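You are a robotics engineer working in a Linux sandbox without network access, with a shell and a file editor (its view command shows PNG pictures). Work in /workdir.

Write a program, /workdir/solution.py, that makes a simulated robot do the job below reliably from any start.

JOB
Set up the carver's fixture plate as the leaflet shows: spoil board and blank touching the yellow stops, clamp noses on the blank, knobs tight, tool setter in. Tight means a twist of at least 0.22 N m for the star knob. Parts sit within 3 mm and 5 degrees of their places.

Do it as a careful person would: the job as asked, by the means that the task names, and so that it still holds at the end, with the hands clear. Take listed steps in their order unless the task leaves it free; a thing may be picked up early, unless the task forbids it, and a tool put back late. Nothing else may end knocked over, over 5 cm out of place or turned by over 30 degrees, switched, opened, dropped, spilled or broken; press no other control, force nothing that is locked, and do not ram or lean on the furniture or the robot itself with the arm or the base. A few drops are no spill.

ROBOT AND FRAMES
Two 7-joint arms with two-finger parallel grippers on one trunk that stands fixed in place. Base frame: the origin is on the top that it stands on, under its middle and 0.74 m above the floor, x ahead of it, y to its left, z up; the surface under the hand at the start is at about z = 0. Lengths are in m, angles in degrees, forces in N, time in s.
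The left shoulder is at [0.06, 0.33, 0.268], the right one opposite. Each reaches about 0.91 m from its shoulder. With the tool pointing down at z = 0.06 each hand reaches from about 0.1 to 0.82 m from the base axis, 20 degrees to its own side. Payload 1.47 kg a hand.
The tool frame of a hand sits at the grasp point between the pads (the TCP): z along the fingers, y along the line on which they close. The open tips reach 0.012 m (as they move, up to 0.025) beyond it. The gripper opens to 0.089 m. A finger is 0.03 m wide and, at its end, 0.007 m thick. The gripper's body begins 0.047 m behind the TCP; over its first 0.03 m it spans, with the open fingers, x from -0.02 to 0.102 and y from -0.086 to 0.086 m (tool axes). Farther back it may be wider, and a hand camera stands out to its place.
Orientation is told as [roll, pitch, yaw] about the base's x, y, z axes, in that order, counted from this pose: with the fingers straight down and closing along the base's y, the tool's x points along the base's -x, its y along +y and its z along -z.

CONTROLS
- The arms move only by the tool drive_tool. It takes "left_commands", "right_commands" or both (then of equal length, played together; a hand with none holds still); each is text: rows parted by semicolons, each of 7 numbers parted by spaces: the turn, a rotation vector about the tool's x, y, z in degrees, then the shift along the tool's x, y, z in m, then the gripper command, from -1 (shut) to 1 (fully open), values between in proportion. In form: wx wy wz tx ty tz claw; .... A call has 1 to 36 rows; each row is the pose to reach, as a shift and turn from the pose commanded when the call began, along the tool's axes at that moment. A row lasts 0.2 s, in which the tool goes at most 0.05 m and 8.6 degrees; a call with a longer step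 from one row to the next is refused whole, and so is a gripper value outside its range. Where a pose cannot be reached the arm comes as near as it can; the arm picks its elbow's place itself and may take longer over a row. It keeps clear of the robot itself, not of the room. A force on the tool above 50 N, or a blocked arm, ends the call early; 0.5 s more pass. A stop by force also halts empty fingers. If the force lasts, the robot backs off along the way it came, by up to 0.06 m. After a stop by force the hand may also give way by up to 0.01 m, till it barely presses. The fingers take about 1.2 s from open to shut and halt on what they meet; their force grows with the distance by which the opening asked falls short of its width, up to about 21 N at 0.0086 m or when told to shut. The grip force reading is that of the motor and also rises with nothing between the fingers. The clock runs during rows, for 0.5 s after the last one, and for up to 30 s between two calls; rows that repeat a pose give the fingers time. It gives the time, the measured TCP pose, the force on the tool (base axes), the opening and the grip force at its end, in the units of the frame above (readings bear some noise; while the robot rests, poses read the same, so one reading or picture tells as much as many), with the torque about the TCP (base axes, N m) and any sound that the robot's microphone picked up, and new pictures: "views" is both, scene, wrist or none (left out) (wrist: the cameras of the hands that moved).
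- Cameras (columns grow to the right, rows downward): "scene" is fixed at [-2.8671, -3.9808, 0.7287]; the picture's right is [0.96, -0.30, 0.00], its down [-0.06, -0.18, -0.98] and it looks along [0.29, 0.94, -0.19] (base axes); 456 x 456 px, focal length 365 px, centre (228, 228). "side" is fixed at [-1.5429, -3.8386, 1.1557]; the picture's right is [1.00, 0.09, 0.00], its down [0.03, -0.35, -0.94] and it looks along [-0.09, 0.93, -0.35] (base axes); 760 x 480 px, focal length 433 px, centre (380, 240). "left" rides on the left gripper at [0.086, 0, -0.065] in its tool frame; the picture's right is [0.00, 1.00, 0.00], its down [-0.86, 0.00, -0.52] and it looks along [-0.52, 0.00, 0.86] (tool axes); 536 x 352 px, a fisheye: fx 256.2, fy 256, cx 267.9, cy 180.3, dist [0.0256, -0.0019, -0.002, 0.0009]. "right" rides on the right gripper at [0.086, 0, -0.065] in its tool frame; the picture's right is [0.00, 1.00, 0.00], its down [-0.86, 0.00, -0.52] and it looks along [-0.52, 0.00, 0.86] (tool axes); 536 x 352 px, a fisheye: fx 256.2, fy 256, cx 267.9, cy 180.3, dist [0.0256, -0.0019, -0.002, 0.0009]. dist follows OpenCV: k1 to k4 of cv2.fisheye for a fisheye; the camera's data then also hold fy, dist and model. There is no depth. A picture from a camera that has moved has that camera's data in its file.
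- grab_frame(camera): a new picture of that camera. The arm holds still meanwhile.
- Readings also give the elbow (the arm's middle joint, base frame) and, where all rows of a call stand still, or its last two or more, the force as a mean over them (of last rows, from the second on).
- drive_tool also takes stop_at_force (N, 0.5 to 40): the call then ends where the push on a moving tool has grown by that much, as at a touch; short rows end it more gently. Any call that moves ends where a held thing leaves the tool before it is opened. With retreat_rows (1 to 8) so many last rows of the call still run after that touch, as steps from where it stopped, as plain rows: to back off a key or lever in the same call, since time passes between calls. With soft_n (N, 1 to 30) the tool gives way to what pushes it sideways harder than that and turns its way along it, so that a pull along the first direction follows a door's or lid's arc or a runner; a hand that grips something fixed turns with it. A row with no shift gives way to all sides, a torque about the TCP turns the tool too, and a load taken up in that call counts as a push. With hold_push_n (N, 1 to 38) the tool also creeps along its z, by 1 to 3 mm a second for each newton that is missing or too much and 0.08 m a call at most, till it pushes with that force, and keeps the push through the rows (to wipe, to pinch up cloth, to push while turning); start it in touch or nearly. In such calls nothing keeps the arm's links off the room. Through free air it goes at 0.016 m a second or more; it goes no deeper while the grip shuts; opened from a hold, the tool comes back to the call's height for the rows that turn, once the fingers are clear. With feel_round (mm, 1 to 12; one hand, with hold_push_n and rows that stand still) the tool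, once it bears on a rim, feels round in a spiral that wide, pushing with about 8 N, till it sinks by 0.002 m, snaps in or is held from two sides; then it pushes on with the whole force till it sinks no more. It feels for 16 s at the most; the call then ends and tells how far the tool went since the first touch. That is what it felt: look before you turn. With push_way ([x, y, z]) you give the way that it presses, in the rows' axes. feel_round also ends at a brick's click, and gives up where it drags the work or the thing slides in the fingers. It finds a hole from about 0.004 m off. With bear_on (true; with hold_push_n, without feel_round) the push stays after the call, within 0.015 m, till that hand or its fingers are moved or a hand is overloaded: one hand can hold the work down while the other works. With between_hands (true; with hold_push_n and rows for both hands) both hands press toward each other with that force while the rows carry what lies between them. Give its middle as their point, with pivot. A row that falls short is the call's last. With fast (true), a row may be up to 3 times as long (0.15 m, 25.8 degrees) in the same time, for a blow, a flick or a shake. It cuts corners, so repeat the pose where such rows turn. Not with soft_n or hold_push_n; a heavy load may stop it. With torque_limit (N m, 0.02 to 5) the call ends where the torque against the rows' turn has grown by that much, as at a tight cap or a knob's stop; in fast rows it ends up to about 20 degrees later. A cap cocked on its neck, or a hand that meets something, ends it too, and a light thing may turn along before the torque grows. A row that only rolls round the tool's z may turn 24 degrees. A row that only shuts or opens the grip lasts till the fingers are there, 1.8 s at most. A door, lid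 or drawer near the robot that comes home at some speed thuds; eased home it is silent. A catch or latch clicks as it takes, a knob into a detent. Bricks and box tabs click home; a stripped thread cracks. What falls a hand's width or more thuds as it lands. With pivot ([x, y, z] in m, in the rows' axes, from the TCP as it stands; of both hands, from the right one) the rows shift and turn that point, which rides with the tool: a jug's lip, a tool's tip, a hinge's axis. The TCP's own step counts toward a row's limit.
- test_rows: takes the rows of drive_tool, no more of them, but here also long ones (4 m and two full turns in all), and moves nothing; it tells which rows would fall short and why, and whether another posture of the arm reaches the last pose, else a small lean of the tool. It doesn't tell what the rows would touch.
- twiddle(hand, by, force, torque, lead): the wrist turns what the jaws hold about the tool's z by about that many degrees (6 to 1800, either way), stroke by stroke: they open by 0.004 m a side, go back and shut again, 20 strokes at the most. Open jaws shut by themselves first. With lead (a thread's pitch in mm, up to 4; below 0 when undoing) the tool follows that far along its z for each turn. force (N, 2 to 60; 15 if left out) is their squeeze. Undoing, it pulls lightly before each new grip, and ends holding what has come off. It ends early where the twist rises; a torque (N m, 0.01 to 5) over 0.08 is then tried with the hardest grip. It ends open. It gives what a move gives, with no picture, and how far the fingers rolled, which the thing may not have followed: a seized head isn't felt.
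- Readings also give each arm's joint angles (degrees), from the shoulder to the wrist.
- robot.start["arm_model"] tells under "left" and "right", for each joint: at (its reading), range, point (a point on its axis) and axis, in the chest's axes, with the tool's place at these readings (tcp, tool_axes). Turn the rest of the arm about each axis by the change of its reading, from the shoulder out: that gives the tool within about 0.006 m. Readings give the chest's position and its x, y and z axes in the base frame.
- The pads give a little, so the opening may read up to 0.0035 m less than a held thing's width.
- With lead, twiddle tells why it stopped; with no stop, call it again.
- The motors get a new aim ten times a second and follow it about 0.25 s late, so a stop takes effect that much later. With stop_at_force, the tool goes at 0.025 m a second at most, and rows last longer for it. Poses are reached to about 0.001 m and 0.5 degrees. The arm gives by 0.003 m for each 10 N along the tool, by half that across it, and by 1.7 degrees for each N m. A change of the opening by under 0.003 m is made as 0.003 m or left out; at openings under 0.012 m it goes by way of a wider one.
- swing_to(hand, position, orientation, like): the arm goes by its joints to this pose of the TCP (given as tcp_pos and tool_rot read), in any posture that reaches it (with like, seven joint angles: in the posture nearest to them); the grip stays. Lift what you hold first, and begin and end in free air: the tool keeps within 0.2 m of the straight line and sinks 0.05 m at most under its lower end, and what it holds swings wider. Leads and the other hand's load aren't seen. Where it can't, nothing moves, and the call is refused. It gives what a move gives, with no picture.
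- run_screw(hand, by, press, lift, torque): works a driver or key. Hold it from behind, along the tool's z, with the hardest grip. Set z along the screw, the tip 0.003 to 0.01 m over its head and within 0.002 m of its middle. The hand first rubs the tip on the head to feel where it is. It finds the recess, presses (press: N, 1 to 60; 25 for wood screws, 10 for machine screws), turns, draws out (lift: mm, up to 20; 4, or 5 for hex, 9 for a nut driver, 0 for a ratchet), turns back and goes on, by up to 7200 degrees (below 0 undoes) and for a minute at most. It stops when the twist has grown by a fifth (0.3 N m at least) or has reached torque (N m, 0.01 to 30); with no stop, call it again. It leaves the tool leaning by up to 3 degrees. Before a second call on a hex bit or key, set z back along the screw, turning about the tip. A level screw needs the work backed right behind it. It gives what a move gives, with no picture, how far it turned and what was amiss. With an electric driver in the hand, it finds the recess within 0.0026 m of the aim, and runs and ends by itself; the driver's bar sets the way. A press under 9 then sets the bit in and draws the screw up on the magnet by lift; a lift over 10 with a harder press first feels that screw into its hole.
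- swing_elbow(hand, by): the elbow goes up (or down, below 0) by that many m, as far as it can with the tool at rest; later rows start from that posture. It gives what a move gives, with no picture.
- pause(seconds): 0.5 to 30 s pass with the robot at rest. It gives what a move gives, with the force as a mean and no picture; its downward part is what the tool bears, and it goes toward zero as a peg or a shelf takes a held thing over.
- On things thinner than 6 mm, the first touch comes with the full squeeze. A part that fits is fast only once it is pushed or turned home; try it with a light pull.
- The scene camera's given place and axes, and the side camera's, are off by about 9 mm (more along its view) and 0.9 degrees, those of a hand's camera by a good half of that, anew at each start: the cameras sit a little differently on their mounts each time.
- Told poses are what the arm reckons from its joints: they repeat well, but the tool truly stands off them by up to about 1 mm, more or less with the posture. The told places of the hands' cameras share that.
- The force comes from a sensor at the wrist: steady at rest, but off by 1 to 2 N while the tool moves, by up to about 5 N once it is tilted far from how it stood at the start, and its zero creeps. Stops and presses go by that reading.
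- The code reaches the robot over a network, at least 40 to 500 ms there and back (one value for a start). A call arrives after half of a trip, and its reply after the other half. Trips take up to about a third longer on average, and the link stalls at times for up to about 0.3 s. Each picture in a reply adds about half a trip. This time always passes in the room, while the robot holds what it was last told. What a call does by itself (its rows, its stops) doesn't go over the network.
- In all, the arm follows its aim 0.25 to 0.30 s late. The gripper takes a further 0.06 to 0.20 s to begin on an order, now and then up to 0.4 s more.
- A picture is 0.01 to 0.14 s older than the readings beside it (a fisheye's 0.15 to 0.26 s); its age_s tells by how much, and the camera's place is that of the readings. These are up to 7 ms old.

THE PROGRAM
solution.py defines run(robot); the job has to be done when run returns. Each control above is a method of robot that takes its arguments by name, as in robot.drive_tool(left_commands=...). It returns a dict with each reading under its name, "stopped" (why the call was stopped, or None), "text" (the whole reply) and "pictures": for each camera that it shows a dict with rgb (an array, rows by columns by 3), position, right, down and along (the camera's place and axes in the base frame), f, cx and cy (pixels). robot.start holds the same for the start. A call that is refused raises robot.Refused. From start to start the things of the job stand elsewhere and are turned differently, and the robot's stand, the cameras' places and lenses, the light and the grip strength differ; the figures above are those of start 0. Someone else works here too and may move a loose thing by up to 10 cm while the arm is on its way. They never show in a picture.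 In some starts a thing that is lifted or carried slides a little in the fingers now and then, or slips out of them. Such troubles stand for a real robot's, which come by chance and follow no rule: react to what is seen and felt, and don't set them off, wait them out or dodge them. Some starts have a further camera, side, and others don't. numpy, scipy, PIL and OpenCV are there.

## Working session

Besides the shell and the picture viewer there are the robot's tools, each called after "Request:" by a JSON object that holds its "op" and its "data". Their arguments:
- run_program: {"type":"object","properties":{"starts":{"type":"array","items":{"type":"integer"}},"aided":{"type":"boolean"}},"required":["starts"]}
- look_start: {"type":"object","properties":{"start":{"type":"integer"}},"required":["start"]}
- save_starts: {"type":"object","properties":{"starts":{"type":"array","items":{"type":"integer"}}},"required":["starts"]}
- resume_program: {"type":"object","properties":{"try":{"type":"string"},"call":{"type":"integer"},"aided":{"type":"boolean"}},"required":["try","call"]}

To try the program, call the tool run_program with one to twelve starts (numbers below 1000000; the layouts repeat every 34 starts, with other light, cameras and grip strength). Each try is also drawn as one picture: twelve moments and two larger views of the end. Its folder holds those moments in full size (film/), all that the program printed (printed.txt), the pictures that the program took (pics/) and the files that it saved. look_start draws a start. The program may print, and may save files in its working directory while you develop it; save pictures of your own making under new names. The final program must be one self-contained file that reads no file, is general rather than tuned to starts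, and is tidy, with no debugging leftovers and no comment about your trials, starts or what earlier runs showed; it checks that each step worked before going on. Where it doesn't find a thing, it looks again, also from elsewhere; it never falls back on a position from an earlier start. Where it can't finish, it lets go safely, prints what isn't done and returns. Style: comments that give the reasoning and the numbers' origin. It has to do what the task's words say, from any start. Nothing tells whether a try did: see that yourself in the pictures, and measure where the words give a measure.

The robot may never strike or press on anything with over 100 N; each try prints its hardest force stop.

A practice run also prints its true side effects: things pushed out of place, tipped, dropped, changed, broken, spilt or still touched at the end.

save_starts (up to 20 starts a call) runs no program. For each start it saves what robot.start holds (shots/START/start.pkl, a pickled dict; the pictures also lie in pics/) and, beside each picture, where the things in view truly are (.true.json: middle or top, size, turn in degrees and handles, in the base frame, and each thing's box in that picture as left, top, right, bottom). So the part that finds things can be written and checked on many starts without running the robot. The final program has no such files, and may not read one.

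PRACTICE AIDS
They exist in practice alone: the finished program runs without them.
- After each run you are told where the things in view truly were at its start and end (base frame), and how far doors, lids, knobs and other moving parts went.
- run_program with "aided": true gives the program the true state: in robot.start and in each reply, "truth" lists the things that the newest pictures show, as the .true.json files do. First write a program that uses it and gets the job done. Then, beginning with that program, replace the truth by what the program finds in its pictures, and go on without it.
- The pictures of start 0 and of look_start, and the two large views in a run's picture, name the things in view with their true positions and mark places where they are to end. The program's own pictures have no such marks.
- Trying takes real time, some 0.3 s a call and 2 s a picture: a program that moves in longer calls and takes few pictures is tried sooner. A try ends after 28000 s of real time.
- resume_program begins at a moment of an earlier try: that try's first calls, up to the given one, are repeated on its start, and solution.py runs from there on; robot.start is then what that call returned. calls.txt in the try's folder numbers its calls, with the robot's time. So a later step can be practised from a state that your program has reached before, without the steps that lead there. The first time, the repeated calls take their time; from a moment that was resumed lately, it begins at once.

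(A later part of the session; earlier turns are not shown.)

```bash
cd /workdir && sed -n 1,330p src/b_vision.py
```

```text
# --------------------------------------------------------------------------------------- seeing

ANY = "any colour"


def sample(image, uv):
    uv = uv.astype(np.float32)
    flat = uv.reshape(len(uv), -1, 2)
    out = cv2.remap(image, flat[..., 0], flat[..., 1], cv2.INTER_LINEAR, borderMode=cv2.BORDER_REPLICATE)
    return out.reshape(uv.shape[:-1] + image.shape[2:])


def chroma(rgb):
    """Log ratios red/green and green/blue, which shade leaves alone, and log brightness."""
    log = np.log(cv2.GaussianBlur(rgb.astype(np.float32), (0, 0), 0.8) + 3)
    return log[..., 0] - log[..., 1], log[..., 1] - log[..., 2], log[..., 1]


def bench_tint(rgb):
    """The bench's colour ratios in a wide view, which cancel the camera's colour cast.

    Nearly all of such a view is grey or the yellower bench, so the two are split on green/blue.
    """
    a, b, light = chroma(rgb)
    pale = (abs(a - 0.1) < 0.3) & (abs(b - 0.12) < 0.33) & (light > np.log(60))
    a, b = a[pale], b[pale]
    split = np.percentile(b, [5, 95]).mean()
    for _ in range(6):
        split = (np.median(b[b > split]) + np.median(b[b <= split])) / 2
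    return np.median(a[b > split]), np.median(b[b > split])


class View:
    """A hand camera's picture, with the pose of the tool that it rode on.

    The images derived from it take 12 MB, so only those in use are kept; copies of a view share them.
    """

    def __init__(self, picture, side, tool, mount, tint):
        self.rgb = np.asarray(picture["rgb"])
        self.focal = np.array([picture["f"], picture.get("fy", picture["f"])])
        self.centre = np.array([picture["cx"], picture["cy"]])
        self.dist = np.asarray(picture["dist"])
        self.side, self.tool, self.tint = side, tool, tint
        self.set_mount(mount)
        # The lens draws a circle of about 280 px; outside it the picture is black.
        v, u = np.indices(self.rgb.shape[:2])
        self.clear = np.hypot(u - self.centre[0], v - self.centre[1]) < 1.03 * self.focal[0]
        self.clear[:2] = self.clear[-2:] = self.clear[:, :2] = self.clear[:, -2:] = False
        self.on_bench = self.clear.copy()
        self.painted = {}

    def __hash__(self):
        return id(self.rgb)

    def __eq__(self, other):
        return self.rgb is other.rgb

    @functools.lru_cache(4)
    def colours(self):
        """The two colour ratios against the bench's, and the brightness."""
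        a, b, light = chroma(self.rgb)
        return a - self.tint[0], b - self.tint[1], light

    @functools.lru_cache(4)
    def linear(self):
        """Blur mixes light linearly, so edges are located in gamma-free values."""
        return cv2.GaussianBlur((self.rgb.astype(np.float32) / 255) ** 2.2, (0, 0), 0.5)

    def set_mount(self, mount):
        self.T = self.tool @ mount
        self.eye = self.T[:3, 3]

    def local(self, points):
        return (np.asarray(points) - self.eye) @ self.T[:3, :3]

    def lens(self, local):
        r = np.hypot(local[..., 0], local[..., 1]) + 1e-12
        theta = np.minimum(np.arctan2(r, local[..., 2]), 1.6)
        bent = theta * np.polyval([*self.dist[::-1], 1], theta ** 2)
        return self.centre + self.focal * local[..., :2] * (bent / r)[..., None]

    def project(self, points):
        return self.lens(self.local(points))

    def ground(self, uv, level):
        """Where the rays through pixels meet a level plane; rays that miss it end far away."""
        d = (np.asarray(uv) - self.centre) / self.focal
        bent = theta = norm(d, axis=-1, keepdims=True) + 1e-12
        for _ in range(4):
            theta = bent / np.polyval([*self.dist[::-1], 1], theta ** 2)
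        ray = np.concatenate([d / bent * np.sin(theta), np.cos(theta)], -1) @ self.T[:3, :3].T
        return self.eye + ray * (level - self.eye[2]) / np.minimum(ray[..., 2:], -1e-3)

    def at(self, mask, uv):
        """A mask's values at pixels, False outside the picture."""
        u, v = np.round(uv[..., 0]).astype(int), np.round(uv[..., 1]).astype(int)
        inside = (u >= 0) & (u < mask.shape[1]) & (v >= 0) & (v < mask.shape[0])
        return inside & mask[v * inside, u * inside]

    def cover(self, bodies, grow=0):
        """The pixels that convex bodies (corners in the base frame) cover."""
        mask = np.zeros(self.clear.shape, np.uint8)
        for corners in bodies:
            local = self.local(corners)
            if local[:, 2].max() < 0.005:
                continue
            local[:, 2] = np.maximum(local[:, 2], 0.005)
            rim = local[cv2.convexHull((local[:, :2] / local[:, 2:]).astype(np.float32), returnPoints=False)[:, 0]]
            # Straight edges bend in a fisheye, so each is drawn in pieces.
            t = np.linspace(0, 1, 2 + 60 // len(rim), endpoint=False)[:, None]
            rim = (rim[:, None] * (1 - t) + np.roll(rim, -1, 0)[:, None] * t).reshape(-1, 3)
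            cv2.fillPoly(mask, [np.round(self.lens(rim) * 8).astype(np.int32)], 1, shift=3)
        return cv2.dilate(mask, disc(grow)) > 0

    @functools.lru_cache(12)
    def mask(self, shape):
        """How much each pixel looks like the shape's colour, from 0 to 1.

        The limits lie between the parts' typical ratios against the bench: yellow (0.2, 1.4),
        red (1.3, -0.1), blue (-0.6, -0.8), green (-0.85, 0.35), wood (0.2, 0.1), any grey
        (-0.1, -0.25). They lean toward grey because glare pales the colours.
        """
        a, b, _ = self.colours()
        if shape.kind is STOP:
            return ramp(b - 0.6 * np.maximum(a, 0), 0.3, 0.55) * ramp(a, -0.35, -0.2) * ramp(a, 0.7, 0.5)
        if shape.kind is POST:
            return ramp(a - 0.8 * b, 0.35, 0.6) * ramp(a, 0.22, 0.38)
        if shape.kind is CLAMP:
            return ramp(-a - b, 0.55, 0.8) * ramp(-b, 0.33, 0.45)
        if shape.kind is SETTER:
            return ramp(b - a, 0.08, 0.28) * ramp(-a, 0.1, 0.24)
        if shape.kind is KNOB:
            return self.knob_mask()
        return ramp(a - 0.25 * b, 0.05, 0.11) * ramp(a, 0.5, 0.38) * ramp(b, 0.55, 0.42)

    def knob_mask(self):
        """A knob is colourless and darker than what lies round it; in glare only a little darker.

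        Its sides take the bench's tint, but are 1.7 darker (log units) where shadows are 1.1 at most.
        Toppled, it shows its hub, as yellow as a stop; the star is taken to go on behind that.
        """
        a, b, light = self.colours()
        small = cv2.resize(light, None, fx=0.25, fy=0.25, interpolation=cv2.INTER_AREA)
        around = cv2.morphologyEx(small, cv2.MORPH_CLOSE, np.ones((25, 25), np.uint8))
        darker = cv2.resize(around, light.shape[::-1]) - light
        grey = ramp(np.hypot(a + 0.09, b + 0.25), 0.26, 0.16)
        on_bench = ramp(darker, 0.12, 0.3) * ramp(-b, 0.09, 0.17) * self.on_bench
        side = ramp(darker, 1.15, 1.45) * ramp(np.hypot(a + 0.03, b + 0.08), 0.2, 0.12)
        star = np.maximum(grey * np.maximum(ramp(darker, 0.55, 0.85), on_bench), side)
        closed = cv2.morphologyEx(star, cv2.MORPH_CLOSE, np.ones((41, 41), np.uint8))
        return np.maximum(star, np.minimum(closed, cv2.dilate(self.mask(STOP), disc(3))))

    def wood_kind(self, patch):
        """Against the bench round it, the blank is 0.0 yellower and 0.5 darker (log units),
        the spoil board 0.06 and 0.25, the block 0.19 and 0.05."""
        a, b, light = self.colours()
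        around = (cv2.dilate(patch.astype(np.uint8), disc(14)) > 0) & self.clear & (abs(a) < 0.06) & (abs(b) < 0.12)
        tone = np.median(b[patch])
        if around.sum() > 50:
            darker = np.percentile(light[around], 70) - np.median(light[patch])
            tone += 0.08 * (0.38 - darker) - np.median(b[around])
        return BLANK if tone < 0.028 else SPOIL if tone < 0.135 else BLOCK

    def edges(self, shape, uv, normal, search):
        """How far along each outward normal the shape's colour ends (px), and where it does.

        In place of a shape, DARK asks for the end of a dark patch and ANY for any change of colour.
        """
        steps = np.arange(-search - 3, search + 3.1, 0.5)
        along = uv[:, None] + normal[:, None] * steps[:, None]
        if shape is ANY:
            values = np.dstack([sample(image, along) for image in self.colours()]) * (1, 1, 0.6)
        else:
            values = sample(self.colours()[2], along) / -0.6 if shape is DARK else sample(self.mask(shape), along)
        total = np.cumsum(values, 1)
        k = np.arange(6, len(steps) - 6)
        drop = (total[:, k - 1] - total[:, k - 5] - total[:, k + 4] + total[:, k]) / 4
        if shape is ANY:
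            change = norm(drop, axis=2)
            drop = (change == maximum_filter1d(change, 7, axis=1)) * change / (change + 0.08)
        best = (drop - 0.15 * abs(steps[k]) / search).argmax(1)
        offset, found = steps[k][best], drop[np.arange(len(uv)), best] > 0.5
        # The true edge lies where the colour is half way from the inside's to the outside's.
        for _ in range(2):
            across = offset[:, None] + np.linspace(-2.5, 2.5, 11)
            colours = sample(self.linear(), uv[:, None] + normal[:, None] * across[..., None])
            span = colours[:, :1] - colours[:, -1:]
            share = ((colours - colours[:, -1:]) * span).sum(2) / ((span ** 2).sum(2) + 1e-9)
            share = np.clip(share, 0, 1)
            offset = offset + np.clip(0.5 * (share.sum(1) - 0.5) - 2.5, -1, 1)
        return offset, found

    def marks(self, shape, T):
        """The shape's marks that face the camera."""
        sight = unit(self.eye - apply(T, shape.middle)) @ T[:3, :3]
        return [corners for corners, facing in shape.marks if sight @ facing > 0.15]

    def outline(self, shape, T):
        """Points (part frame) on the visible outline, their pixels and their outward normals.

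        The setter's glossy side may mirror the bench, so the green's inner edge round its button counts too.
        """
        pieces = shape.pieces + [mark[mark[:, 2] == shape.height] for mark in self.marks(shape, T) if shape is SETTER]
        local = [self.local(apply(T, piece)) for piece in pieces]
        flat = [self.focal * p[:, :2] / np.maximum(p[:, 2:], 0.01) for p in local]
        hulls = [cv2.convexHull(p.astype(np.float32), returnPoints=False)[:, 0] for p in flat]
        rims = [p[hull] for p, hull in zip(flat, hulls)]
        sides = [np.roll(rim, -1, 0) - rim for rim in rims]
        points, ahead = [], []
        for n, (piece, hull) in enumerate(zip(pieces, hulls)):
            sense = 1 if n < len(shape.pieces) else -1
            ends = np.r_[0, np.cumsum(norm(sides[n], axis=1))]
            spots = np.arange(0.5, ends[-1], max(1.5, ends[-1] / 250))
            i = np.searchsorted(ends, spots) - 1
            t = ((spots - ends[i]) / (ends[i + 1] - ends[i]))[:, None]
            spot, free = rims[n][i] + t * sides[n][i], np.ones(len(i), bool)
            for m in set(range(len(rims))) - {n}:
                outward = unit(sides[m])[:, ::-1] * (1, -1)
                free &= sense * ((spot[:, None] - rims[m]) * outward).sum(2).max(1) > 0.7
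            start, end = piece[hull[i]], piece[np.roll(hull, -1)[i]]
            points.append((start + t * (end - start))[free])
            ahead.append(points[-1] + sense * 0.0005 * unit(end - start)[free])
        points = np.vstack(points)
        uv = self.project(apply(T, points))
        normal = unit(self.project(apply(T, np.vstack(ahead))) - uv)[:, ::-1] * (1, -1)
        seen = self.at(self.usable(shape), uv)
        return points[seen], uv[seen], normal[seen]

    def usable(self, shape):
        """Pixels that are neither hidden nor painted in the shape's colour."""
        return self.clear & ~self.painted[shape.kind] if shape.kind in self.painted else self.clear

    def silhouette(self, shape, T):
        """The shape's own colour as a small 0/1 picture, and that picture's top left pixel."""
        rims = [self.project(apply(T, piece)) for piece in shape.pieces]
        if shape.radius > 0.08:
            rims = [self.project(apply(T, shape.skin[::7]))]
        origin = np.floor(np.vstack(rims).min(0)).astype(int)
        size = np.ceil(np.vstack(rims).max(0)).astype(int) - origin + 1
        image = np.zeros(size[::-1], np.float32)
        marks = [self.project(apply(T, corners)) for corners in self.marks(shape, T)]
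        for value, group in ((1, rims), (0, marks)):
            for rim in group:
                cv2.fillConvexPoly(image, cv2.convexHull(np.round((rim - origin) * 8).astype(np.int32)), value, shift=3)
        return image, origin

    def agreement(self, shape, T):
        """Shares of the silhouette that are in sight (over paint, by half), and of those that have the colour."""
        image, origin = self.silhouette(shape, T)
        uv = np.argwhere(image > 0)[:, ::-1] + origin
        clear, uv = self.at(self.clear, uv).sum(), uv[self.at(self.usable(shape), uv)]
        return ((clear + len(uv)) / max(2 * image.sum(), 1),
                self.mask(shape)[uv[:, 1], uv[:, 0]].mean() if len(uv) else 0.0)


# How far a pose may stray from its first guess: shifts along, then turns (radians) about x, y, z.
RESTING = np.array([0.05, 0.05, 0.0003, 0.004, 0.004, 0.5])
ANYHOW = np.array([0.05, 0.05, 0.006, 0.3, 0.3, 0.5])


def fit(shape, guess, views, leeway=RESTING, axes=np.eye(3), searches=(8, 5, 3, 3), colour=None):
    """Move a pose until the shape's outline lies on the edges in the views.

    Returns the pose and its misfit: 0 if every outline point has an edge on it, 1 if none has
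    one within 1.5 px. Blur fattens or thins a shape, so each view gets an outline width of its
    own; all but the last may also slip a little, as the arm's error differs with its posture.
    """
    T, state = guess, np.zeros(6 + 3 * len(views))
    pivot = apply(guess, shape.middle)
    prior = np.r_[leeway, [0.3, 0.4, 0.4] * (len(views) - 1), 0.3, 0.01, 0.01] ** -2.0
    for search in (*searches, None):
        rows, gaps, total = [], [], 0
        for n, view in enumerate(views):
            points, uv, normal = view.outline(shape, T)
            if len(points) < 8:
                continue
            own = np.kron(np.eye(len(views))[n], np.c_[np.ones(len(uv)), normal])
            offset, found = view.edges(colour or shape, uv + normal * (own @ state[6:])[:, None], normal, search or 3)
            total += len(points)
            world = apply(T, points)
            moves = [*axes.T, *(np.cross(axis, world - apply(T, shape.middle)) for axis in axes.T)]
            slopes = [((view.project(world + 1e-5 * move) - uv) * normal).sum(1) / 1e-5 for move in moves]
            rows.append(np.c_[np.transpose(slopes), own][found])
            gaps.append(offset[found])
        if not rows:
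            return T, 1.0
        rows, gaps = np.vstack(rows), np.concatenate(gaps)
        if search is None:
            return T, 1 - np.maximum(1 - (gaps / 1.5) ** 2, 0).sum() / total
        step = np.zeros(len(state))
        for scale in (search, search / 2, search / 4, search / 5):
            # Neighbouring edge points err together, so each counts as if it were good to 1 px only.
            weight = 1 / (1 + ((gaps - rows @ step) / scale) ** 2) ** 2
            step = np.linalg.solve(rows.T * weight @ rows + np.diag(prior), rows.T @ (weight * gaps) - prior * state)
        state += step
        T = (shift(pivot + axes @ state[:3]) @ pose(Rotation.from_rotvec(axes @ state[3:6]).as_matrix())
             @ shift(-pivot) @ guess)


def blobs(mask, least):
    """(pixels, middle) of each patch of a mask that is at least so large, the largest first."""
    _, labels, stats, middles = cv2.connectedComponentsWithStats(mask.astype(np.uint8))
    order = 1 + np.argsort(-stats[1:, cv2.CC_STAT_AREA])
    return [(labels == k, middles[k]) for k in order if stats[k, cv2.CC_STAT_AREA] >= least]


def guess_poses(view, shape, patch, levels):
    """The few resting poses that best account for a patch of colour, each with its rarity."""
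    pixels = np.argwhere(patch)[:, ::-1]
    low, high, middle = pixels.min(0), pixels.max(0), pixels.mean(0)
    rim = int(1.3 * shape.radius * view.focal[0] / norm(view.ground(middle, max(levels)) - view.eye)) + 4
    # A covered pixel counts +1 if it belongs to the patch, -1 if it has another colour, 0 if hidden.
    evidence = np.where(patch, 1, np.minimum(2 * view.mask(shape) - 1, 0)) * view.usable(shape)
    evidence = np.pad(evidence.astype(np.float32), rim)[low[1]:high[1] + 2 * rim + 1, low[0]:high[0] + 2 * rim + 1]
    scored = []
    for level, (turned, yaws, rarity) in itertools.product(levels, shape.rests):
        for yaw in yaws:
            rest, uv, score = turn(Z, yaw) @ turned, middle, 0
            height = apply(shape.resting(rest, (0, 0), level), shape.middle)[2]
            # Seen aslant, a board's outline changes so much with its place that it is drawn anew where it matched.
            for _ in range(3 if shape in WOODS else 1):
                image, origin = view.silhouette(shape, shape.resting(rest, view.ground(uv, height), level))
                if (np.array(image.shape) <= evidence.shape).all():
                    _, score, _, corner = cv2.minMaxLoc(cv2.matchTemplate(evidence, image, cv2.TM_CCORR))
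                    uv = uv + low - rim + corner - origin
            scored.append((score * (1 - rarity), shape.resting(rest, view.ground(uv, height), level),
                           rarity + 0.1 * (level > min(levels))))
    scored.sort(key=lambda guess: -guess[0])
    guesses = []
```

```bash
cd /workdir && sed -n 330,573p src/b_vision.py
```

```text
    guesses = []
    for score, T, rarity in scored:
        fresh = all(norm(rotation_between(T, other)) > 0.5 or abs(T[2, 3] - other[2, 3]) > 0.005
                    for other, _ in guesses)
        # The best of each way to rest is tried too, and the upright pose always, as it is by far the likeliest.
        first = all(norm(T[2, :3] - other[2, :3]) > 0.1 for other, _ in guesses)
        least = 0.8 * (T[2, 2] < 0.9) if first else 0.8 if fresh and len(guesses) < 4 else 1
        if score > max(least * scored[0][0], 0):
            guesses.append((T, rarity))
    return guesses


def hole_doubt(view, T):
    """A clamp's outline is nearly the same both ways round; the dark hole tells its nose end."""
    if abs(T[2, 2]) < 0.7:
        return 0.0
    face = lathe((0.002, 0.01 * (T[2, 2] > 0)))
    hole, other = (view.project(apply(T, face + sign * CLAMP_HOLE)) for sign in (1, -1))
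    blue = view.colours()[2] + np.log(view.mask(CLAMP) + 0.3)
    return 0.3 * ramp(sample(blue, hole).mean() - sample(blue, other).mean(), -0.1, 0.2)


def end_doubt(view, shape, T):
    """A knob's star and the setter's body look the same from both ends.

    The share of the part on which the hub or the button is amiss tells them apart.
    """
    mark = shape.marks[0][0]
    body, end = view.cover([apply(T, piece) for piece in shape.pieces]), view.cover([apply(T, mark)])
    hidden = (apply(inv(T), view.eye) - mark.mean(0))[2] * (mark.mean(0) - shape.middle)[2] < 0
    shown = view.mask(STOP) if shape is KNOB else 1 - view.mask(SETTER)
    return (abs(shown - (end & ~(body & hidden))) * (body | end) * view.clear).sum() / max((body | end).sum(), 1)


class Part:
    """One thing on the bench, in the pose that best suits the views that show it.

    held: its pose in the tool frame while it is in a hand; place: its pose on the plate once fitted;
    picked: the poses from which it has been picked up so far.
    """

    def __init__(self, shape, guesses, views):
        self.shape, self.held, self.place, self.picked = shape, None, None, []
        self.settle(guesses, views)

    def settle(self, guesses, views, may_lean=False):
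        def tried(guess, rarity, leeway):
            T, misfit = fit(self.shape, guess, views, leeway)
            # It cannot have sunk into what it lies on.
            T = shift(max(self.shape.lowest(guess) * (leeway is RESTING) - self.shape.lowest(T), 0) * Z) @ T
            doubt = hole_doubt(views[-1], T) if self.shape is CLAMP else 0
            if self.shape in (KNOB, SETTER):
                both = (T, T @ self.shape.reversed) if abs(T[2, 2]) < 0.3 else (T,)
                doubt, T = min(((np.mean([end_doubt(view, self.shape, T) for view in views]), T) for T in both),
                               key=lambda pair: pair[0])
            return misfit + rarity + doubt, misfit, T, rarity

        results = sorted((tried(T, rarity, RESTING) for T, rarity in guesses), key=lambda result: result[0])
        self.guesses = [(T, rarity) for _, _, T, rarity in results]
        # Only views from different sides can tell that it leans on something.
        if may_lean and results[0][1] > 0.25 and spread(views, apply(results[0][2], self.shape.middle)) > 25:
            results += [tried(T, rarity + 0.13, ANYHOW) for T, rarity in self.guesses[:3]]
        _, self.misfit, self.T, _ = min(results, key=lambda result: result[0])
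        self.views = views

    def take_in(self, sighting, may_lean):
        """Weigh a new sighting together with the earlier views that bear it out."""
        earlier = [view for view in self.views if sighting.shown_in(view)]
        earlier.sort(key=lambda view: -norm(view.eye - sighting.middle))
        kept = self.guesses[:1] if earlier and self.shape is sighting.shape else []
        self.shape = sighting.shape
        guesses = [(T @ CLAMP.reversed if self.shape is CLAMP and T[:3, 2] @ self.T[:3, 2] < -0.5 else T, rarity)
                   for T, rarity in sighting.guesses + kept]
        self.settle(guesses, earlier[-2:] + sighting.views, may_lean)

    def shown_in(self, view):
        seen, coloured = view.agreement(self.shape, self.T)
        return seen > 0.6 and coloured > 0.55

    @property
    def middle(self):
        return apply(self.T, self.shape.middle)

    @property
    def range(self):
        return min((norm(self.middle - view.eye) for view in self.views), default=1.0)

    @property
    def certain(self):
        """Seen from close by; anything but an upright pose that suits well also needs a second view."""
        plain = self.lean < 3 and self.misfit < 0.28
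        return self.range < 0.27 and self.misfit < 0.45 and (plain or spread(self.views, self.middle) > 25)

    @property
    def lean(self):
        return angle(self.T[:3, 2], Z)

    @property
    def bodies(self):
        return [apply(self.T, piece) for piece in (*self.shape.pieces, *(corners for corners, _ in self.shape.marks))]


def spread(views, point):
    """The widest angle between the lines on which views see a point."""
    return max(angle(a.eye - point, b.eye - point) for a in views for b in views)


def sight_circle(view, plate, xy, radius, shape):
    """The pixel of the middle of a ring or hole on the plate, or None if its rim isn't all seen."""
    spokes = lathe((1, 0))
    centre = np.array([*xy, 0.0])
    for search in (5, 2):
        rim = centre + radius * spokes
        uv = view.project(apply(plate, rim))
        outward = view.project(apply(plate, rim + 0.001 * spokes)) - uv
        if not view.at(view.clear, uv).all():
            return None
        offset, found = view.edges(shape, uv, unit(outward), search)
        grown = 0.001 * offset / norm(outward, axis=1)
        for limit in (0.003, 0.001, 0.0005):
            if found.sum() < 19:
                return None
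            terms = np.c_[spokes[:, :2], np.ones(len(spokes))]
            change = np.linalg.lstsq(terms[found], grown[found], rcond=None)[0]
            found &= abs(grown - terms @ change) < limit
        centre[:2] += change[:2]
    return view.project(apply(plate, centre)) if found.sum() >= 19 and abs(change[2]) < 0.0012 else None


def find_plate(views):
    """A rough pose of the plate from its pattern of coloured rings, or None."""
    marks = [(shape, view.ground(middle, PLATE_TOP)[:2]) for view in views for shape in (STOP, POST, SETTER)
             for _, middle in blobs((view.mask(shape) > 0.5) & view.clear, 20)]
    if not marks:
        return None
    spots = np.array([spot for _, spot in marks])
    rings = np.array([xy for xy, _, _ in RINGS])
    alike = np.array([[shape is colour for shape, _ in marks] for _, _, colour in RINGS])
    best = (4.0, None)
    for (i, m), (j, n) in itertools.combinations(np.argwhere(alike), 2):
        drawn, seen = rings[j] - rings[i], spots[n] - spots[m]
        if i == j or abs(norm(drawn) - norm(seen)) > 0.012:
            continue
        T = turn(Z, np.degrees(np.arctan2(seen[1], seen[0]) - np.arctan2(drawn[1], drawn[0])))
        T[:3, 3] = [*((spots[m] + spots[n] - T[:2, :2] @ (rings[i] + rings[j])) / 2), PLATE_TOP]
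        gaps = norm((rings @ T[:2, :2].T + T[:2, 3])[:, None] - spots, axis=2) + ~alike
        score = np.maximum(1 - (gaps.min(1) / 0.015) ** 2, 0).sum()
        if score > best[0]:
            best = (score, T)
    return best[1]


def calibrate(views, plate):
    """The camera's true mount and the plate's pose, from views with the wrist turned in between.

    A mount error turns with the wrist while the plate stays put, which tells the two apart; the
    rings' known spacing gives the camera's height. Returns the mount, the plate and the rms (px).
    """
    def unpack(v):
        return (CAMERA_MOUNT @ pose(Rotation.from_rotvec(v[3:6]).as_matrix(), v[:3]),
                shift([v[6], v[7], 0]) @ plate @ turn(Z, np.degrees(v[8])))

    def gaps(v):
        mount, found = unpack(v)
        for view in views:
            view.set_mount(mount)
        errors = [view.project(apply(found, [*xy, 0])) - uv for view, xy, uv in sightings]
        return np.r_[np.ravel(errors), v[:3] / 0.01, v[3:6] / 0.02]

    sightings, v = [], np.zeros(9)
    for view in views:
        rough = find_plate([view])
        if rough is not None:
            sightings += [(view, xy, uv) for xy, radius, shape in RINGS
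                          if (uv := sight_circle(view, rough, xy, radius, shape)) is not None]
    for _ in range(3):
        if len(sightings) < 12:
            return None, None, np.inf
        result = least_squares(gaps, v, x_scale=0.001, loss="soft_l1", f_scale=0.4)
        v, errors = result.x, gaps(result.x)[:-6]
        sightings = [(view, xy, uv) for view in views for xy, radius, shape in CIRCLES
                     if (uv := sight_circle(view, unpack(v)[1], xy, radius, shape)) is not None]
    return *unpack(v), np.sqrt(np.mean(errors ** 2))


def plate_seen_from(view, plate, near):
    """The plate as this one view has it, best near a point: cancels the arm's posture error."""
    rows, gaps = [], []
    for xy, radius, shape in CIRCLES:
        uv = sight_circle(view, plate, xy, radius, shape)
        if uv is not None:
            spot = apply(plate, [*xy, 0])
            error = 0.2 + 4 * norm((spot - near)[:2])
            rows.append((view.project(spot + 1e-4 * np.eye(3)) - view.project(spot)).T / 1e-4 / error)
            gaps.append((uv - view.project(spot)) / error)
    if len(rows) < 2:
        return plate
    rows, gaps = np.vstack(rows), np.concatenate(gaps)
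    # The arm is told to within about 1 mm, and most of that is already in its own calibration.
    move = least_squares(lambda d: np.r_[rows @ d - gaps, d / (0.001, 0.001, 0.0005)], np.zeros(3),
                         x_scale=0.001, loss="soft_l1").x
    return shift(move) @ plate


def bench_share(views, points):
    """For points on the bench's level: how often they have its colour, and how often they are seen."""
    hits, seen = 0, 0
    for view in views:
        uv = view.project(points)
        visible = view.at(view.clear, uv)
        a, b, _ = view.colours()
        hits = hits + (visible & view.at((abs(a) < 0.11) & (abs(b) < 0.125), uv))
        seen = seen + visible
    return hits, seen


def bench_edge(views, start, direction, across):
    """How far from start the bench's colour reaches along a direction, over a strip across it."""
    steps = np.arange(0, 0.9, 0.005)
    points = start + steps[:, None, None] * direction + across[:, None] * np.cross(Z, direction)
    hits, seen = bench_share(views, points)
    # The edge is where the evidence for the bench's colour stops adding up.
    last = np.cumsum(hits.sum(1) - 0.3 * seen.sum(1)).argmax()
    return steps[last] if hits[last].any() and seen[last + 1:last + 8].sum() >= 20 else None


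def find_leaflet(views, plate):
    """The leaflet's pose: bench colour lies just outside its foot and lower sides, none inside."""
    foot, side = np.linspace(-0.205, 0.205, 30), np.linspace(0.005, 0.1, 10)
    slope = unit(LEAFLET_BODY[1] - LEAFLET_BODY[0])

    def border(inset):
        return np.vstack([np.outer(foot, Y) + inset * (slope if inset > 0 else X)]
                         + [np.outer(side, slope) + sign * (0.21 - inset) * Y for sign in (1, -1)])

    best = plate @ shift([0.19, 0, -PLATE_TOP])
    for inset, reach, swing, count in ((0.02, 0.14, 6, 15), (0.008, 0.024, 3, 9), (0.003, 0.006, 1, 7)):
        steps = np.linspace(-reach, reach, count)
        poses = [best @ shift([x, y, 0]) @ turn(Z, a)
                 for x in steps for y in steps for a in np.linspace(-swing, swing, 5)]
        inside, outside = (np.array([apply(T, points) for T in poses]) for points in (border(inset), border(-inset)))
        scores = bench_share(views, outside)[0].sum(1) - 2 * bench_share(views, inside)[0].sum(1)
        best = poses[scores.argmax()]
    return best
```

```bash
cd /workdir && cat src/d_bench.py
```

```text
# ---------------------------------------------------------------------------- knowing the bench

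# Beyond this range a pixel is wider than 1.8 mm, too coarse for a stop's outline.
SIGHT = 0.46
# One pose suits a view clearly better than another if its misfit is lower by this much.
CLEARLY = 0.12
# How far a fitted part may seem off its place (see RESTING), and how far the job lets it be.
SEATED = np.array([0.0002, 0.0002, 0.0001, 0.002, 0.002, 0.003])
MOST_OFF, MOST_TURNED = 0.003, 5
# Once fitted, the two boards have one outline. Pins and setter then stand on rings of their own
# colour, so they are told by their bright top faces, inside the chamfers.
STACKED = {BLANK: BLANK.looking([slab(0.18, 0.056, STACK) - SPOIL.height * Z])}
TOPS = {shape: shape.looking([lathe((radius, shape.height))])
        for shape, radius in ((STOP, 0.0068), (POST, 0.0098), (SETTER, 0.009))}
BALL = lathe(*((np.cos(a), np.sin(a)) for a in np.radians([-75, -45, -15, 15, 45, 75]))) * 1.1


class Bench:
    """What is known of the things on the bench, and the looking that keeps it up to date."""

    def __init__(self, robot):
        self.room = Room()
        self.arms = left, right = [Arm(robot, side, self.room) for side in ("left", "right")]
        left.other, right.other = right, left
        self.uprights = np.vstack([MAST, left.chain.column, right.chain.column])
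        self.screens = [BALL * ball[3] + ball[:3] for ball in MAST]
        self.screens += [body + arm.chain.shoulder * (1, 1, 0) for body in COLUMN_BODIES for arm in self.arms]
        self.arm = left
        self.plate = None
        self.parts = []
        self.overviews = []

    def loose(self, shape):
        return [part for part in self.parts if part.shape is shape and part.place is None and part.held is None]

    def movable(self):
        return [part for shape in SHAPES if shape is not BLOCK for part in self.loose(shape)]

    def lying_on(self, part):
        """The loose parts that rest on a part or hang over it."""
        outline = np.vstack(part.bodies)
        return [other for other in self.movable() if other.middle[2] > part.middle[2] + 0.002
                and beyond(outline, apply(other.T, other.shape.skin)).min() < 0.001]

    def missing(self, shape):
        return shape.count - sum(part.shape is shape for part in self.parts)

    def set_plate(self, plate):
        self.plate = plate
        for part in self.parts:
            if part.place is not None:
                part.T = plate @ part.place

    def on_plate(self, point):
        return (abs(apply(inv(self.plate), point)[:2]) < PLATE_BODY[:, :2].max(0)).all()

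    def elbow_room(self, point, without):
        """How far a point lies from anything that a part could lean on."""
        bodies = [np.vstack(part.bodies) for part in self.parts if part is not without]
        bodies.append(apply(self.plate, PLATE_BODY))
        return min(self.room.gap(point), ball_gap(point, self.uprights), *(beyond(body, point) for body in bodies))

    def relief(self, without=None):
        bodies = [apply(self.plate, body) for body in (PLATE_BODY, *STUD_BODIES)]
        return Relief(bodies + [body for part in self.parts if part is not without for body in part.bodies])

    def send(self, arm, q, opening=None):
        """Bring an arm to a posture; only one arm is ever out over the bench."""
        arm.other.retire()
        self.arm = arm
        if arm.plate is not None:
            self.set_plate(arm.plate)
        if opening is not None and opening < arm.aim:
            arm.set_opening(opening)
        arm.travel(q)
        if opening is not None and opening > arm.aim:
            arm.set_opening(opening)

    def look(self):
        """A picture from where the working hand is, with all that hides the bench marked."""
        view = self.arm.picture()
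        view.clear &= ~view.cover(self.screens)
        if self.room.leaflet is not None and self.arm.plate is not None:
            self.paint(view)
        return view

    def look_at(self, point, distance, unlike=()):
        """Aim a camera at a point, from another side than those of the views in unlike.

        Where none can be aimed, the view is the one from where the hand happens to be.
        """
        tools, costs = [], []
        for yaw, pitch, further in itertools.product(range(0, 360, 30), (0, 20, -20), (0, 0.05, 0.12)):
            tool = tool_pose((0, 0, 0), yaw, pitch)
            camera = tool @ CAMERA_MOUNT
            tool[:3, 3] = point - camera[:3, 3] - (distance + further) * camera[:3, 2]
            ray = point - np.outer(np.linspace(0.05, distance, 8), camera[:3, 2])
            tools.append(tool)
            costs.append(15 * further + 0.5 * (pitch < 0)
                         + 2 * (min(self.room.gap(ray).min(), ball_gap(ray, self.uprights).min()) < 0.02)
                         + sum(3 * ramp(angle(camera[:2, 2], view.T[:2, 2]), 100, 20) for view in unlike))
        options = []
        for arm in self.arms:
            postures, reach = arm.reach(tools, arm.opening, arm.load)
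            options += [(cost + 0.6 * (arm is not self.arm), arm, q) for cost, q in zip(reach + costs, postures)]
        for _, arm, q in sorted((option for option in options if np.isfinite(option[0])),
                                key=lambda option: option[0])[:3]:
            try:
                self.send(arm, q)
                break
            except Trouble as trouble:
                print(f"Looking from elsewhere: {trouble}.")
        return self.look()

    def measure_room(self):
        """Walls stand where the bench's colour ends; the leaflet stands behind the plate."""
        origin = np.array([0.3, 0, 0]) if self.plate is None else self.plate[:3, 3] * (1, 1, 0)
        left = bench_edge(self.overviews, origin, Y, np.linspace(-0.15, 0.3, 40))
        front = bench_edge(self.overviews, origin, X, np.r_[np.linspace(-0.5, -0.3, 20), np.linspace(0.3, 0.5, 20)])
        if left is not None:
            self.room.left = origin[1] + left - 0.005
        if front is not None:
            self.room.front = origin[0] + front - 0.005
        if self.plate is not None:
            self.room.leaflet = find_leaflet(self.overviews, self.plate)

    def get_bearings(self):
        """Find the walls, the plate and the leaflet, and calibrate both hand cameras on the plate."""
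        self.overviews = [arm.view() for arm in self.arms]
        self.measure_room()
        self.plate = find_plate(self.overviews)
        for y in (0.1, -0.1, 0.3, -0.3, 0.0):
            if self.plate is None:
                self.overviews.append(self.look_at(np.array([0.3, y, 0]), 0.45, unlike=self.overviews[-1:]))
                self.plate = find_plate(self.overviews[-1:])
        if self.plate is None:
            raise Trouble("the fixture plate is nowhere to be seen")
        self.measure_room()
        for arm in self.arms[::-1]:
            self.calibrate_camera(arm)
        self.measure_room()
        self.overviews = []

    def calibrate_camera(self, arm):
        """Only the last joint turns between the views, so the arm's own error stays the same."""
        for height in (0.14, 0.17, 0.2):
            tools = [tool_pose(apply(self.plate, [-0.01, 0, height]), yaw) for yaw in range(0, 360, 45)]
            postures, costs = arm.reach(tools, FULL_OPENING)
            views = []
            for roll in np.radians([-135, -45, 45, 135]) if np.isfinite(costs.min()) else ():
                self.send(arm, np.r_[postures[costs.argmin(), :6], roll])
                views.append(self.look())
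            mount, plate, error = calibrate(views, self.plate)
            if error < 0.6:
                for view in self.overviews + views:
                    if view.side == arm.side:
                        view.set_mount(mount)
                arm.mount, arm.plate = mount, plate
                self.set_plate(plate)
                self.overviews += views
                return
        raise Trouble(f"the {arm.side} camera cannot make out the plate's rings")

    def annotate(self, view):
        """Mark the leaflet, what lies off the bench, and the plate with its painted rings."""
        view.clear &= ~view.cover([apply(self.room.leaflet, LEAFLET_BODY)], 2)
        pixels, y = np.dstack(np.indices(view.clear.shape)[::-1]), self.plate[1, 3]
        # The plate stands in the middle of the bench's width, and the robot at its near edge.
        on, over = ((spots[..., 0] > -0.07) & (spots[..., 0] < self.room.front)
                    & (abs(spots[..., 1] - y) < self.room.left - y)
                    for spots in (view.ground(pixels, 0), view.ground(pixels, 0.03)))
        # A part at a wall shows against its foot, where the shade is as dark and grey as a knob.
        view.clear &= on | over
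        view.painted[KNOB] = ~on
        self.paint(view)

    def paint(self, view):
        view.on_bench &= ~view.cover([apply(self.plate, PLATE_BODY)], 3)
        for shape in (STOP, POST, SETTER):
            rings = [apply(self.plate, lathe((radius + 0.001, 0)) + (*xy, 0))
                     for xy, radius, colour in RINGS if colour is shape]
            view.painted[shape] = view.cover(rings, 2)
        view.painted[SETTER] &= ~view.cover([apply(self.plate, lathe((0.015, 0)) + (*POCKET, 0))])

    def levels(self, view, uv, shape):
        """The heights of the flat tops on which a part seen at a pixel may rest; it may also lie in its hole."""
        tops = [apply(self.plate, PLATE_BODY)]
        tops += [np.vstack(part.bodies) for part in self.parts if part.place is not None
                 or (part.shape in WOODS and shape not in WOODS and part.held is None)]
        spot = apply(inv(self.plate), view.ground(uv, PLATE_TOP + 0.018))[:2]
        levels = [PLATE_TOP - SUNK[shape]
                  for xy, radius, colour in RINGS if colour is shape and norm(spot - xy) < radius]
        for corners in sorted(tops, key=lambda corners: -corners[:, 2].max()):
            level = corners[:, 2].max()
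            outside = beyond(corners, view.ground(uv, level + 0.01))
            if outside < min(shape.radius / 2, 0.02):
                levels.append(level)
            if outside < -0.008:
                return levels
        return levels + [0]

    def sightings(self, view, colour, settled):
        """The parts of one colour that a view shows, apart from the settled ones."""
        left_over = (view.mask(colour[0]) > 0.5) & view.usable(colour[0])
        left_over &= ~view.cover([body for part in settled for body in part.bodies], 4)
        left_over = cv2.morphologyEx(left_over.astype(np.uint8), cv2.MORPH_OPEN, disc(1)) > 0
        found, patches = [], blobs(left_over, 25)
        while patches and len(found) < 4:
            patch, middle = patches.pop(0)
            distance = norm(view.ground(middle, 0.015) - view.eye)
            # Seen end on, the slimmest part still fills a sixth of its bounding circle.
            filled = patch.sum() / (np.pi * (view.focal[0] * colour[0].radius / distance) ** 2)
            if distance > SIGHT or not 0.07 < filled < 2.5:
                continue
            # Wood is told by its tint against the bench, unless the hand has just put it there.
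            known = [part.shape for part in self.parts if part.shape in colour and part.picked and part not in settled
                     and beyond(np.vstack(part.bodies), view.ground(middle, part.middle[2])) < 0]
            shape = colour[0] if colour is not WOODS else known[0] if known else view.wood_kind(patch)
            guesses = guess_poses(view, shape, patch, self.levels(view, middle, shape))
            part = Part(shape, guesses, [view]) if guesses else None
            # The plate's holes and the shade under the clamps can pass for parts, but only roughly.
            if part and part.shown_in(view) and part.misfit < (0.4 if self.on_plate(part.middle) else 0.7):
                found.append(part)
                patches += blobs(patch & ~view.cover(part.bodies, 4), 25)
        return found

    def digest(self, view, focus=None):
        """Bring the list of parts up to date with a view; focus is measured afresh in any case."""
        self.annotate(view)
        for colour in COLOURS:
            settled, open_to_change, gone = [], [], []
            for part in (part for part in self.parts if part.shape in colour):
                seen, coloured = view.agreement(part.shape, part.T)
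                distance = norm(part.middle - view.eye)
                better = distance < 0.85 * part.range or len(part.views) < 2 or coloured < 0.6
                if part.place is not None or part.held is not None:
                    settled.append(part)
                elif seen > 0.6 and coloured < 0.25 and distance < SIGHT:
                    gone.append(part)
                else:
                    (open_to_change if part is focus or (seen > 0.7 and better) else settled).append(part)
            for new in self.sightings(view, colour, settled):
                # It is a known part if it lies where that one does, or else if that one has vanished.
                same = ([part for part in open_to_change if beyond(np.vstack(part.bodies), new.middle) < 0.012]
                        or [part for part in gone if part.shape is new.shape])
                if same:
                    old = min(same, key=lambda part: norm(part.middle - new.middle))
                    old.take_in(new, self.elbow_room(new.middle, without=old) < new.shape.radius + 0.005)
                    (gone if old in gone else open_to_change).remove(old)
                else:
                    self.parts.append(new)
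            self.parts = [part for part in self.parts if part not in gone]
            for shape in colour:
                while self.missing(shape) < 0:
                    self.parts.remove(max(self.loose(shape), key=lambda part: part.misfit + part.range))

    def showing(self, part, T, view):
        """A view with all marked that may hide a part in a pose.

        A body cannot hide the part if a plane has it on one side, and part and camera on the other.
        """
        own = np.vstack([apply(T, part.shape.corners), view.eye])
        if part.place is not None:
            own = own[own[:, 2] > self.plate[2, 3] - 0.001]
        others = [body for other in self.parts if other is not part for body in other.bodies]
        others += [apply(self.plate, body) for body in (PLATE_BODY, *STUD_BODIES)]
        hiding = [body for body in others
                  if not ((body.min(0) > own.max(0) - 0.001) | (body.max(0) < own.min(0) + 0.001)).any()]
        view = copy.copy(view)
        view.clear = view.clear & ~view.cover(hiding, 2)
        return view

    def measure(self, part, view):
        """A fitted part's place and its pose as one view has them, and the misfit; None if too little shows."""
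        place = plate_seen_from(view, self.plate, part.middle) @ inv(self.plate) @ part.T
        shape, view = {**STACKED, **TOPS}.get(part.shape, part.shape), self.showing(part, place, view)
        view.painted = {}
        seen, coloured = view.agreement(shape, place)
        if seen < 0.5 or norm(part.middle - view.eye) > 0.3:
            return None
        if part.shape in TOPS:
            return place, *fit(shape, place, [view], SEATED * (15, 15, 1, 1, 1, 1), searches=(6, 4, 3, 2), colour=ANY)
        T, misfit = fit(shape, place, [view], searches=(10, 6, 3, 3))
        return place, T, misfit if coloured > 0.3 else 1

    def astray(self, part, view):
        """Whether a view shows a fitted part off its place (None if it shows too little), and its pose there."""
        measured = self.measure(part, view)
        if measured is None:
            return None, part.T
        place, T, misfit = measured
        turned = np.degrees(norm(rotation_between(T, place)))
        dev("   check", part.shape.name, f"misfit {misfit:.2f} off {norm((T - place)[:2, 3]) * 1000:.1f} turned {turned:.1f}")
        # Cocked in its pocket, the setter may seem in place from one side, but its button has the wrong outline.
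        misshapen = misfit > (0.25 if part.shape is SETTER else 0.6)
        return bool(misshapen or norm((T - place)[:2, 3]) > MOST_OFF or turned > MOST_TURNED), T

    def against_stops(self, board, stops):
        """The widest gap between a board and a stop, and the most that a stop leans; zeros if no view shows it.

        A stop's top that stands further off its hole than the play allows tells the lean, to about a degree.
        """
        views = []
        for _ in range(4):
            views.append(self.look_at(board.middle, 0.2, unlike=views) if views else self.look())
            measured = [self.measure(part, views[-1]) for part in (board, *stops)]
            if all(result is not None and result[2] < 0.45 for result in measured):
                board.T, gaps, leans = measured[0][1], [], []
                for hole, top, _ in measured[1:]:
                    off = (top - hole)[:2, 3]
                    foot = hole[:2, 3] + unit(off) * min(norm(off), PLAY)
                    gaps.append(beyond(np.vstack(board.bodies), foot) - STOP.corners[:, 0].max())
                    leans.append(np.degrees((norm(off) - PLAY) / (STOP.height - SPIGOT)))
                dev("   stops", np.array(gaps) * 1000, np.array(leans))
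                return max(gaps), max(leans)
        return 0, 0

    def inspect(self, part):
        """Look at a part from close by and from other sides, until its pose is beyond doubt."""
        taken = part.views[-1:]
        for _ in range(3):
            taken.append(self.look_at(part.middle, 0.2, unlike=taken))
            self.digest(taken[-1], part)
            if part not in self.parts or part.certain:
                return

    def survey(self, wanted=SHAPES, first=()):
        """Look over the bench from afar, then closer from other sides, then along its rim, until all is found."""
        inner = [(0.5, 0.33), (0.17, 0.33), (0.12, 0), (0.52, 0), (0.5, -0.33), (0.17, -0.33)]
        rim = [(0.66, 0.3), (0.55, 0.52), (0.15, 0.52), (0, 0.15),
               (0, -0.15), (0.15, -0.52), (0.55, -0.52), (0.66, -0.3)]
        taken = collections.defaultdict(list)
        for spots, distance in ((inner, 0.33), (inner, 0.26), (rim, 0.28), (inner, 0.3)):
            spots = [(x, y + self.plate[1, 3]) for x, y in spots[::1 if self.arm.side == "left" else -1]]
            for spot in [tuple(point[:2]) for point in first] + spots:
                if not any(self.missing(shape) for shape in wanted):
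                    return
                views = taken[tuple(np.round(spot, 1))]
                views.append(self.look_at(np.array([*spot, 0]), distance, unlike=views))
                self.digest(views[-1])
```

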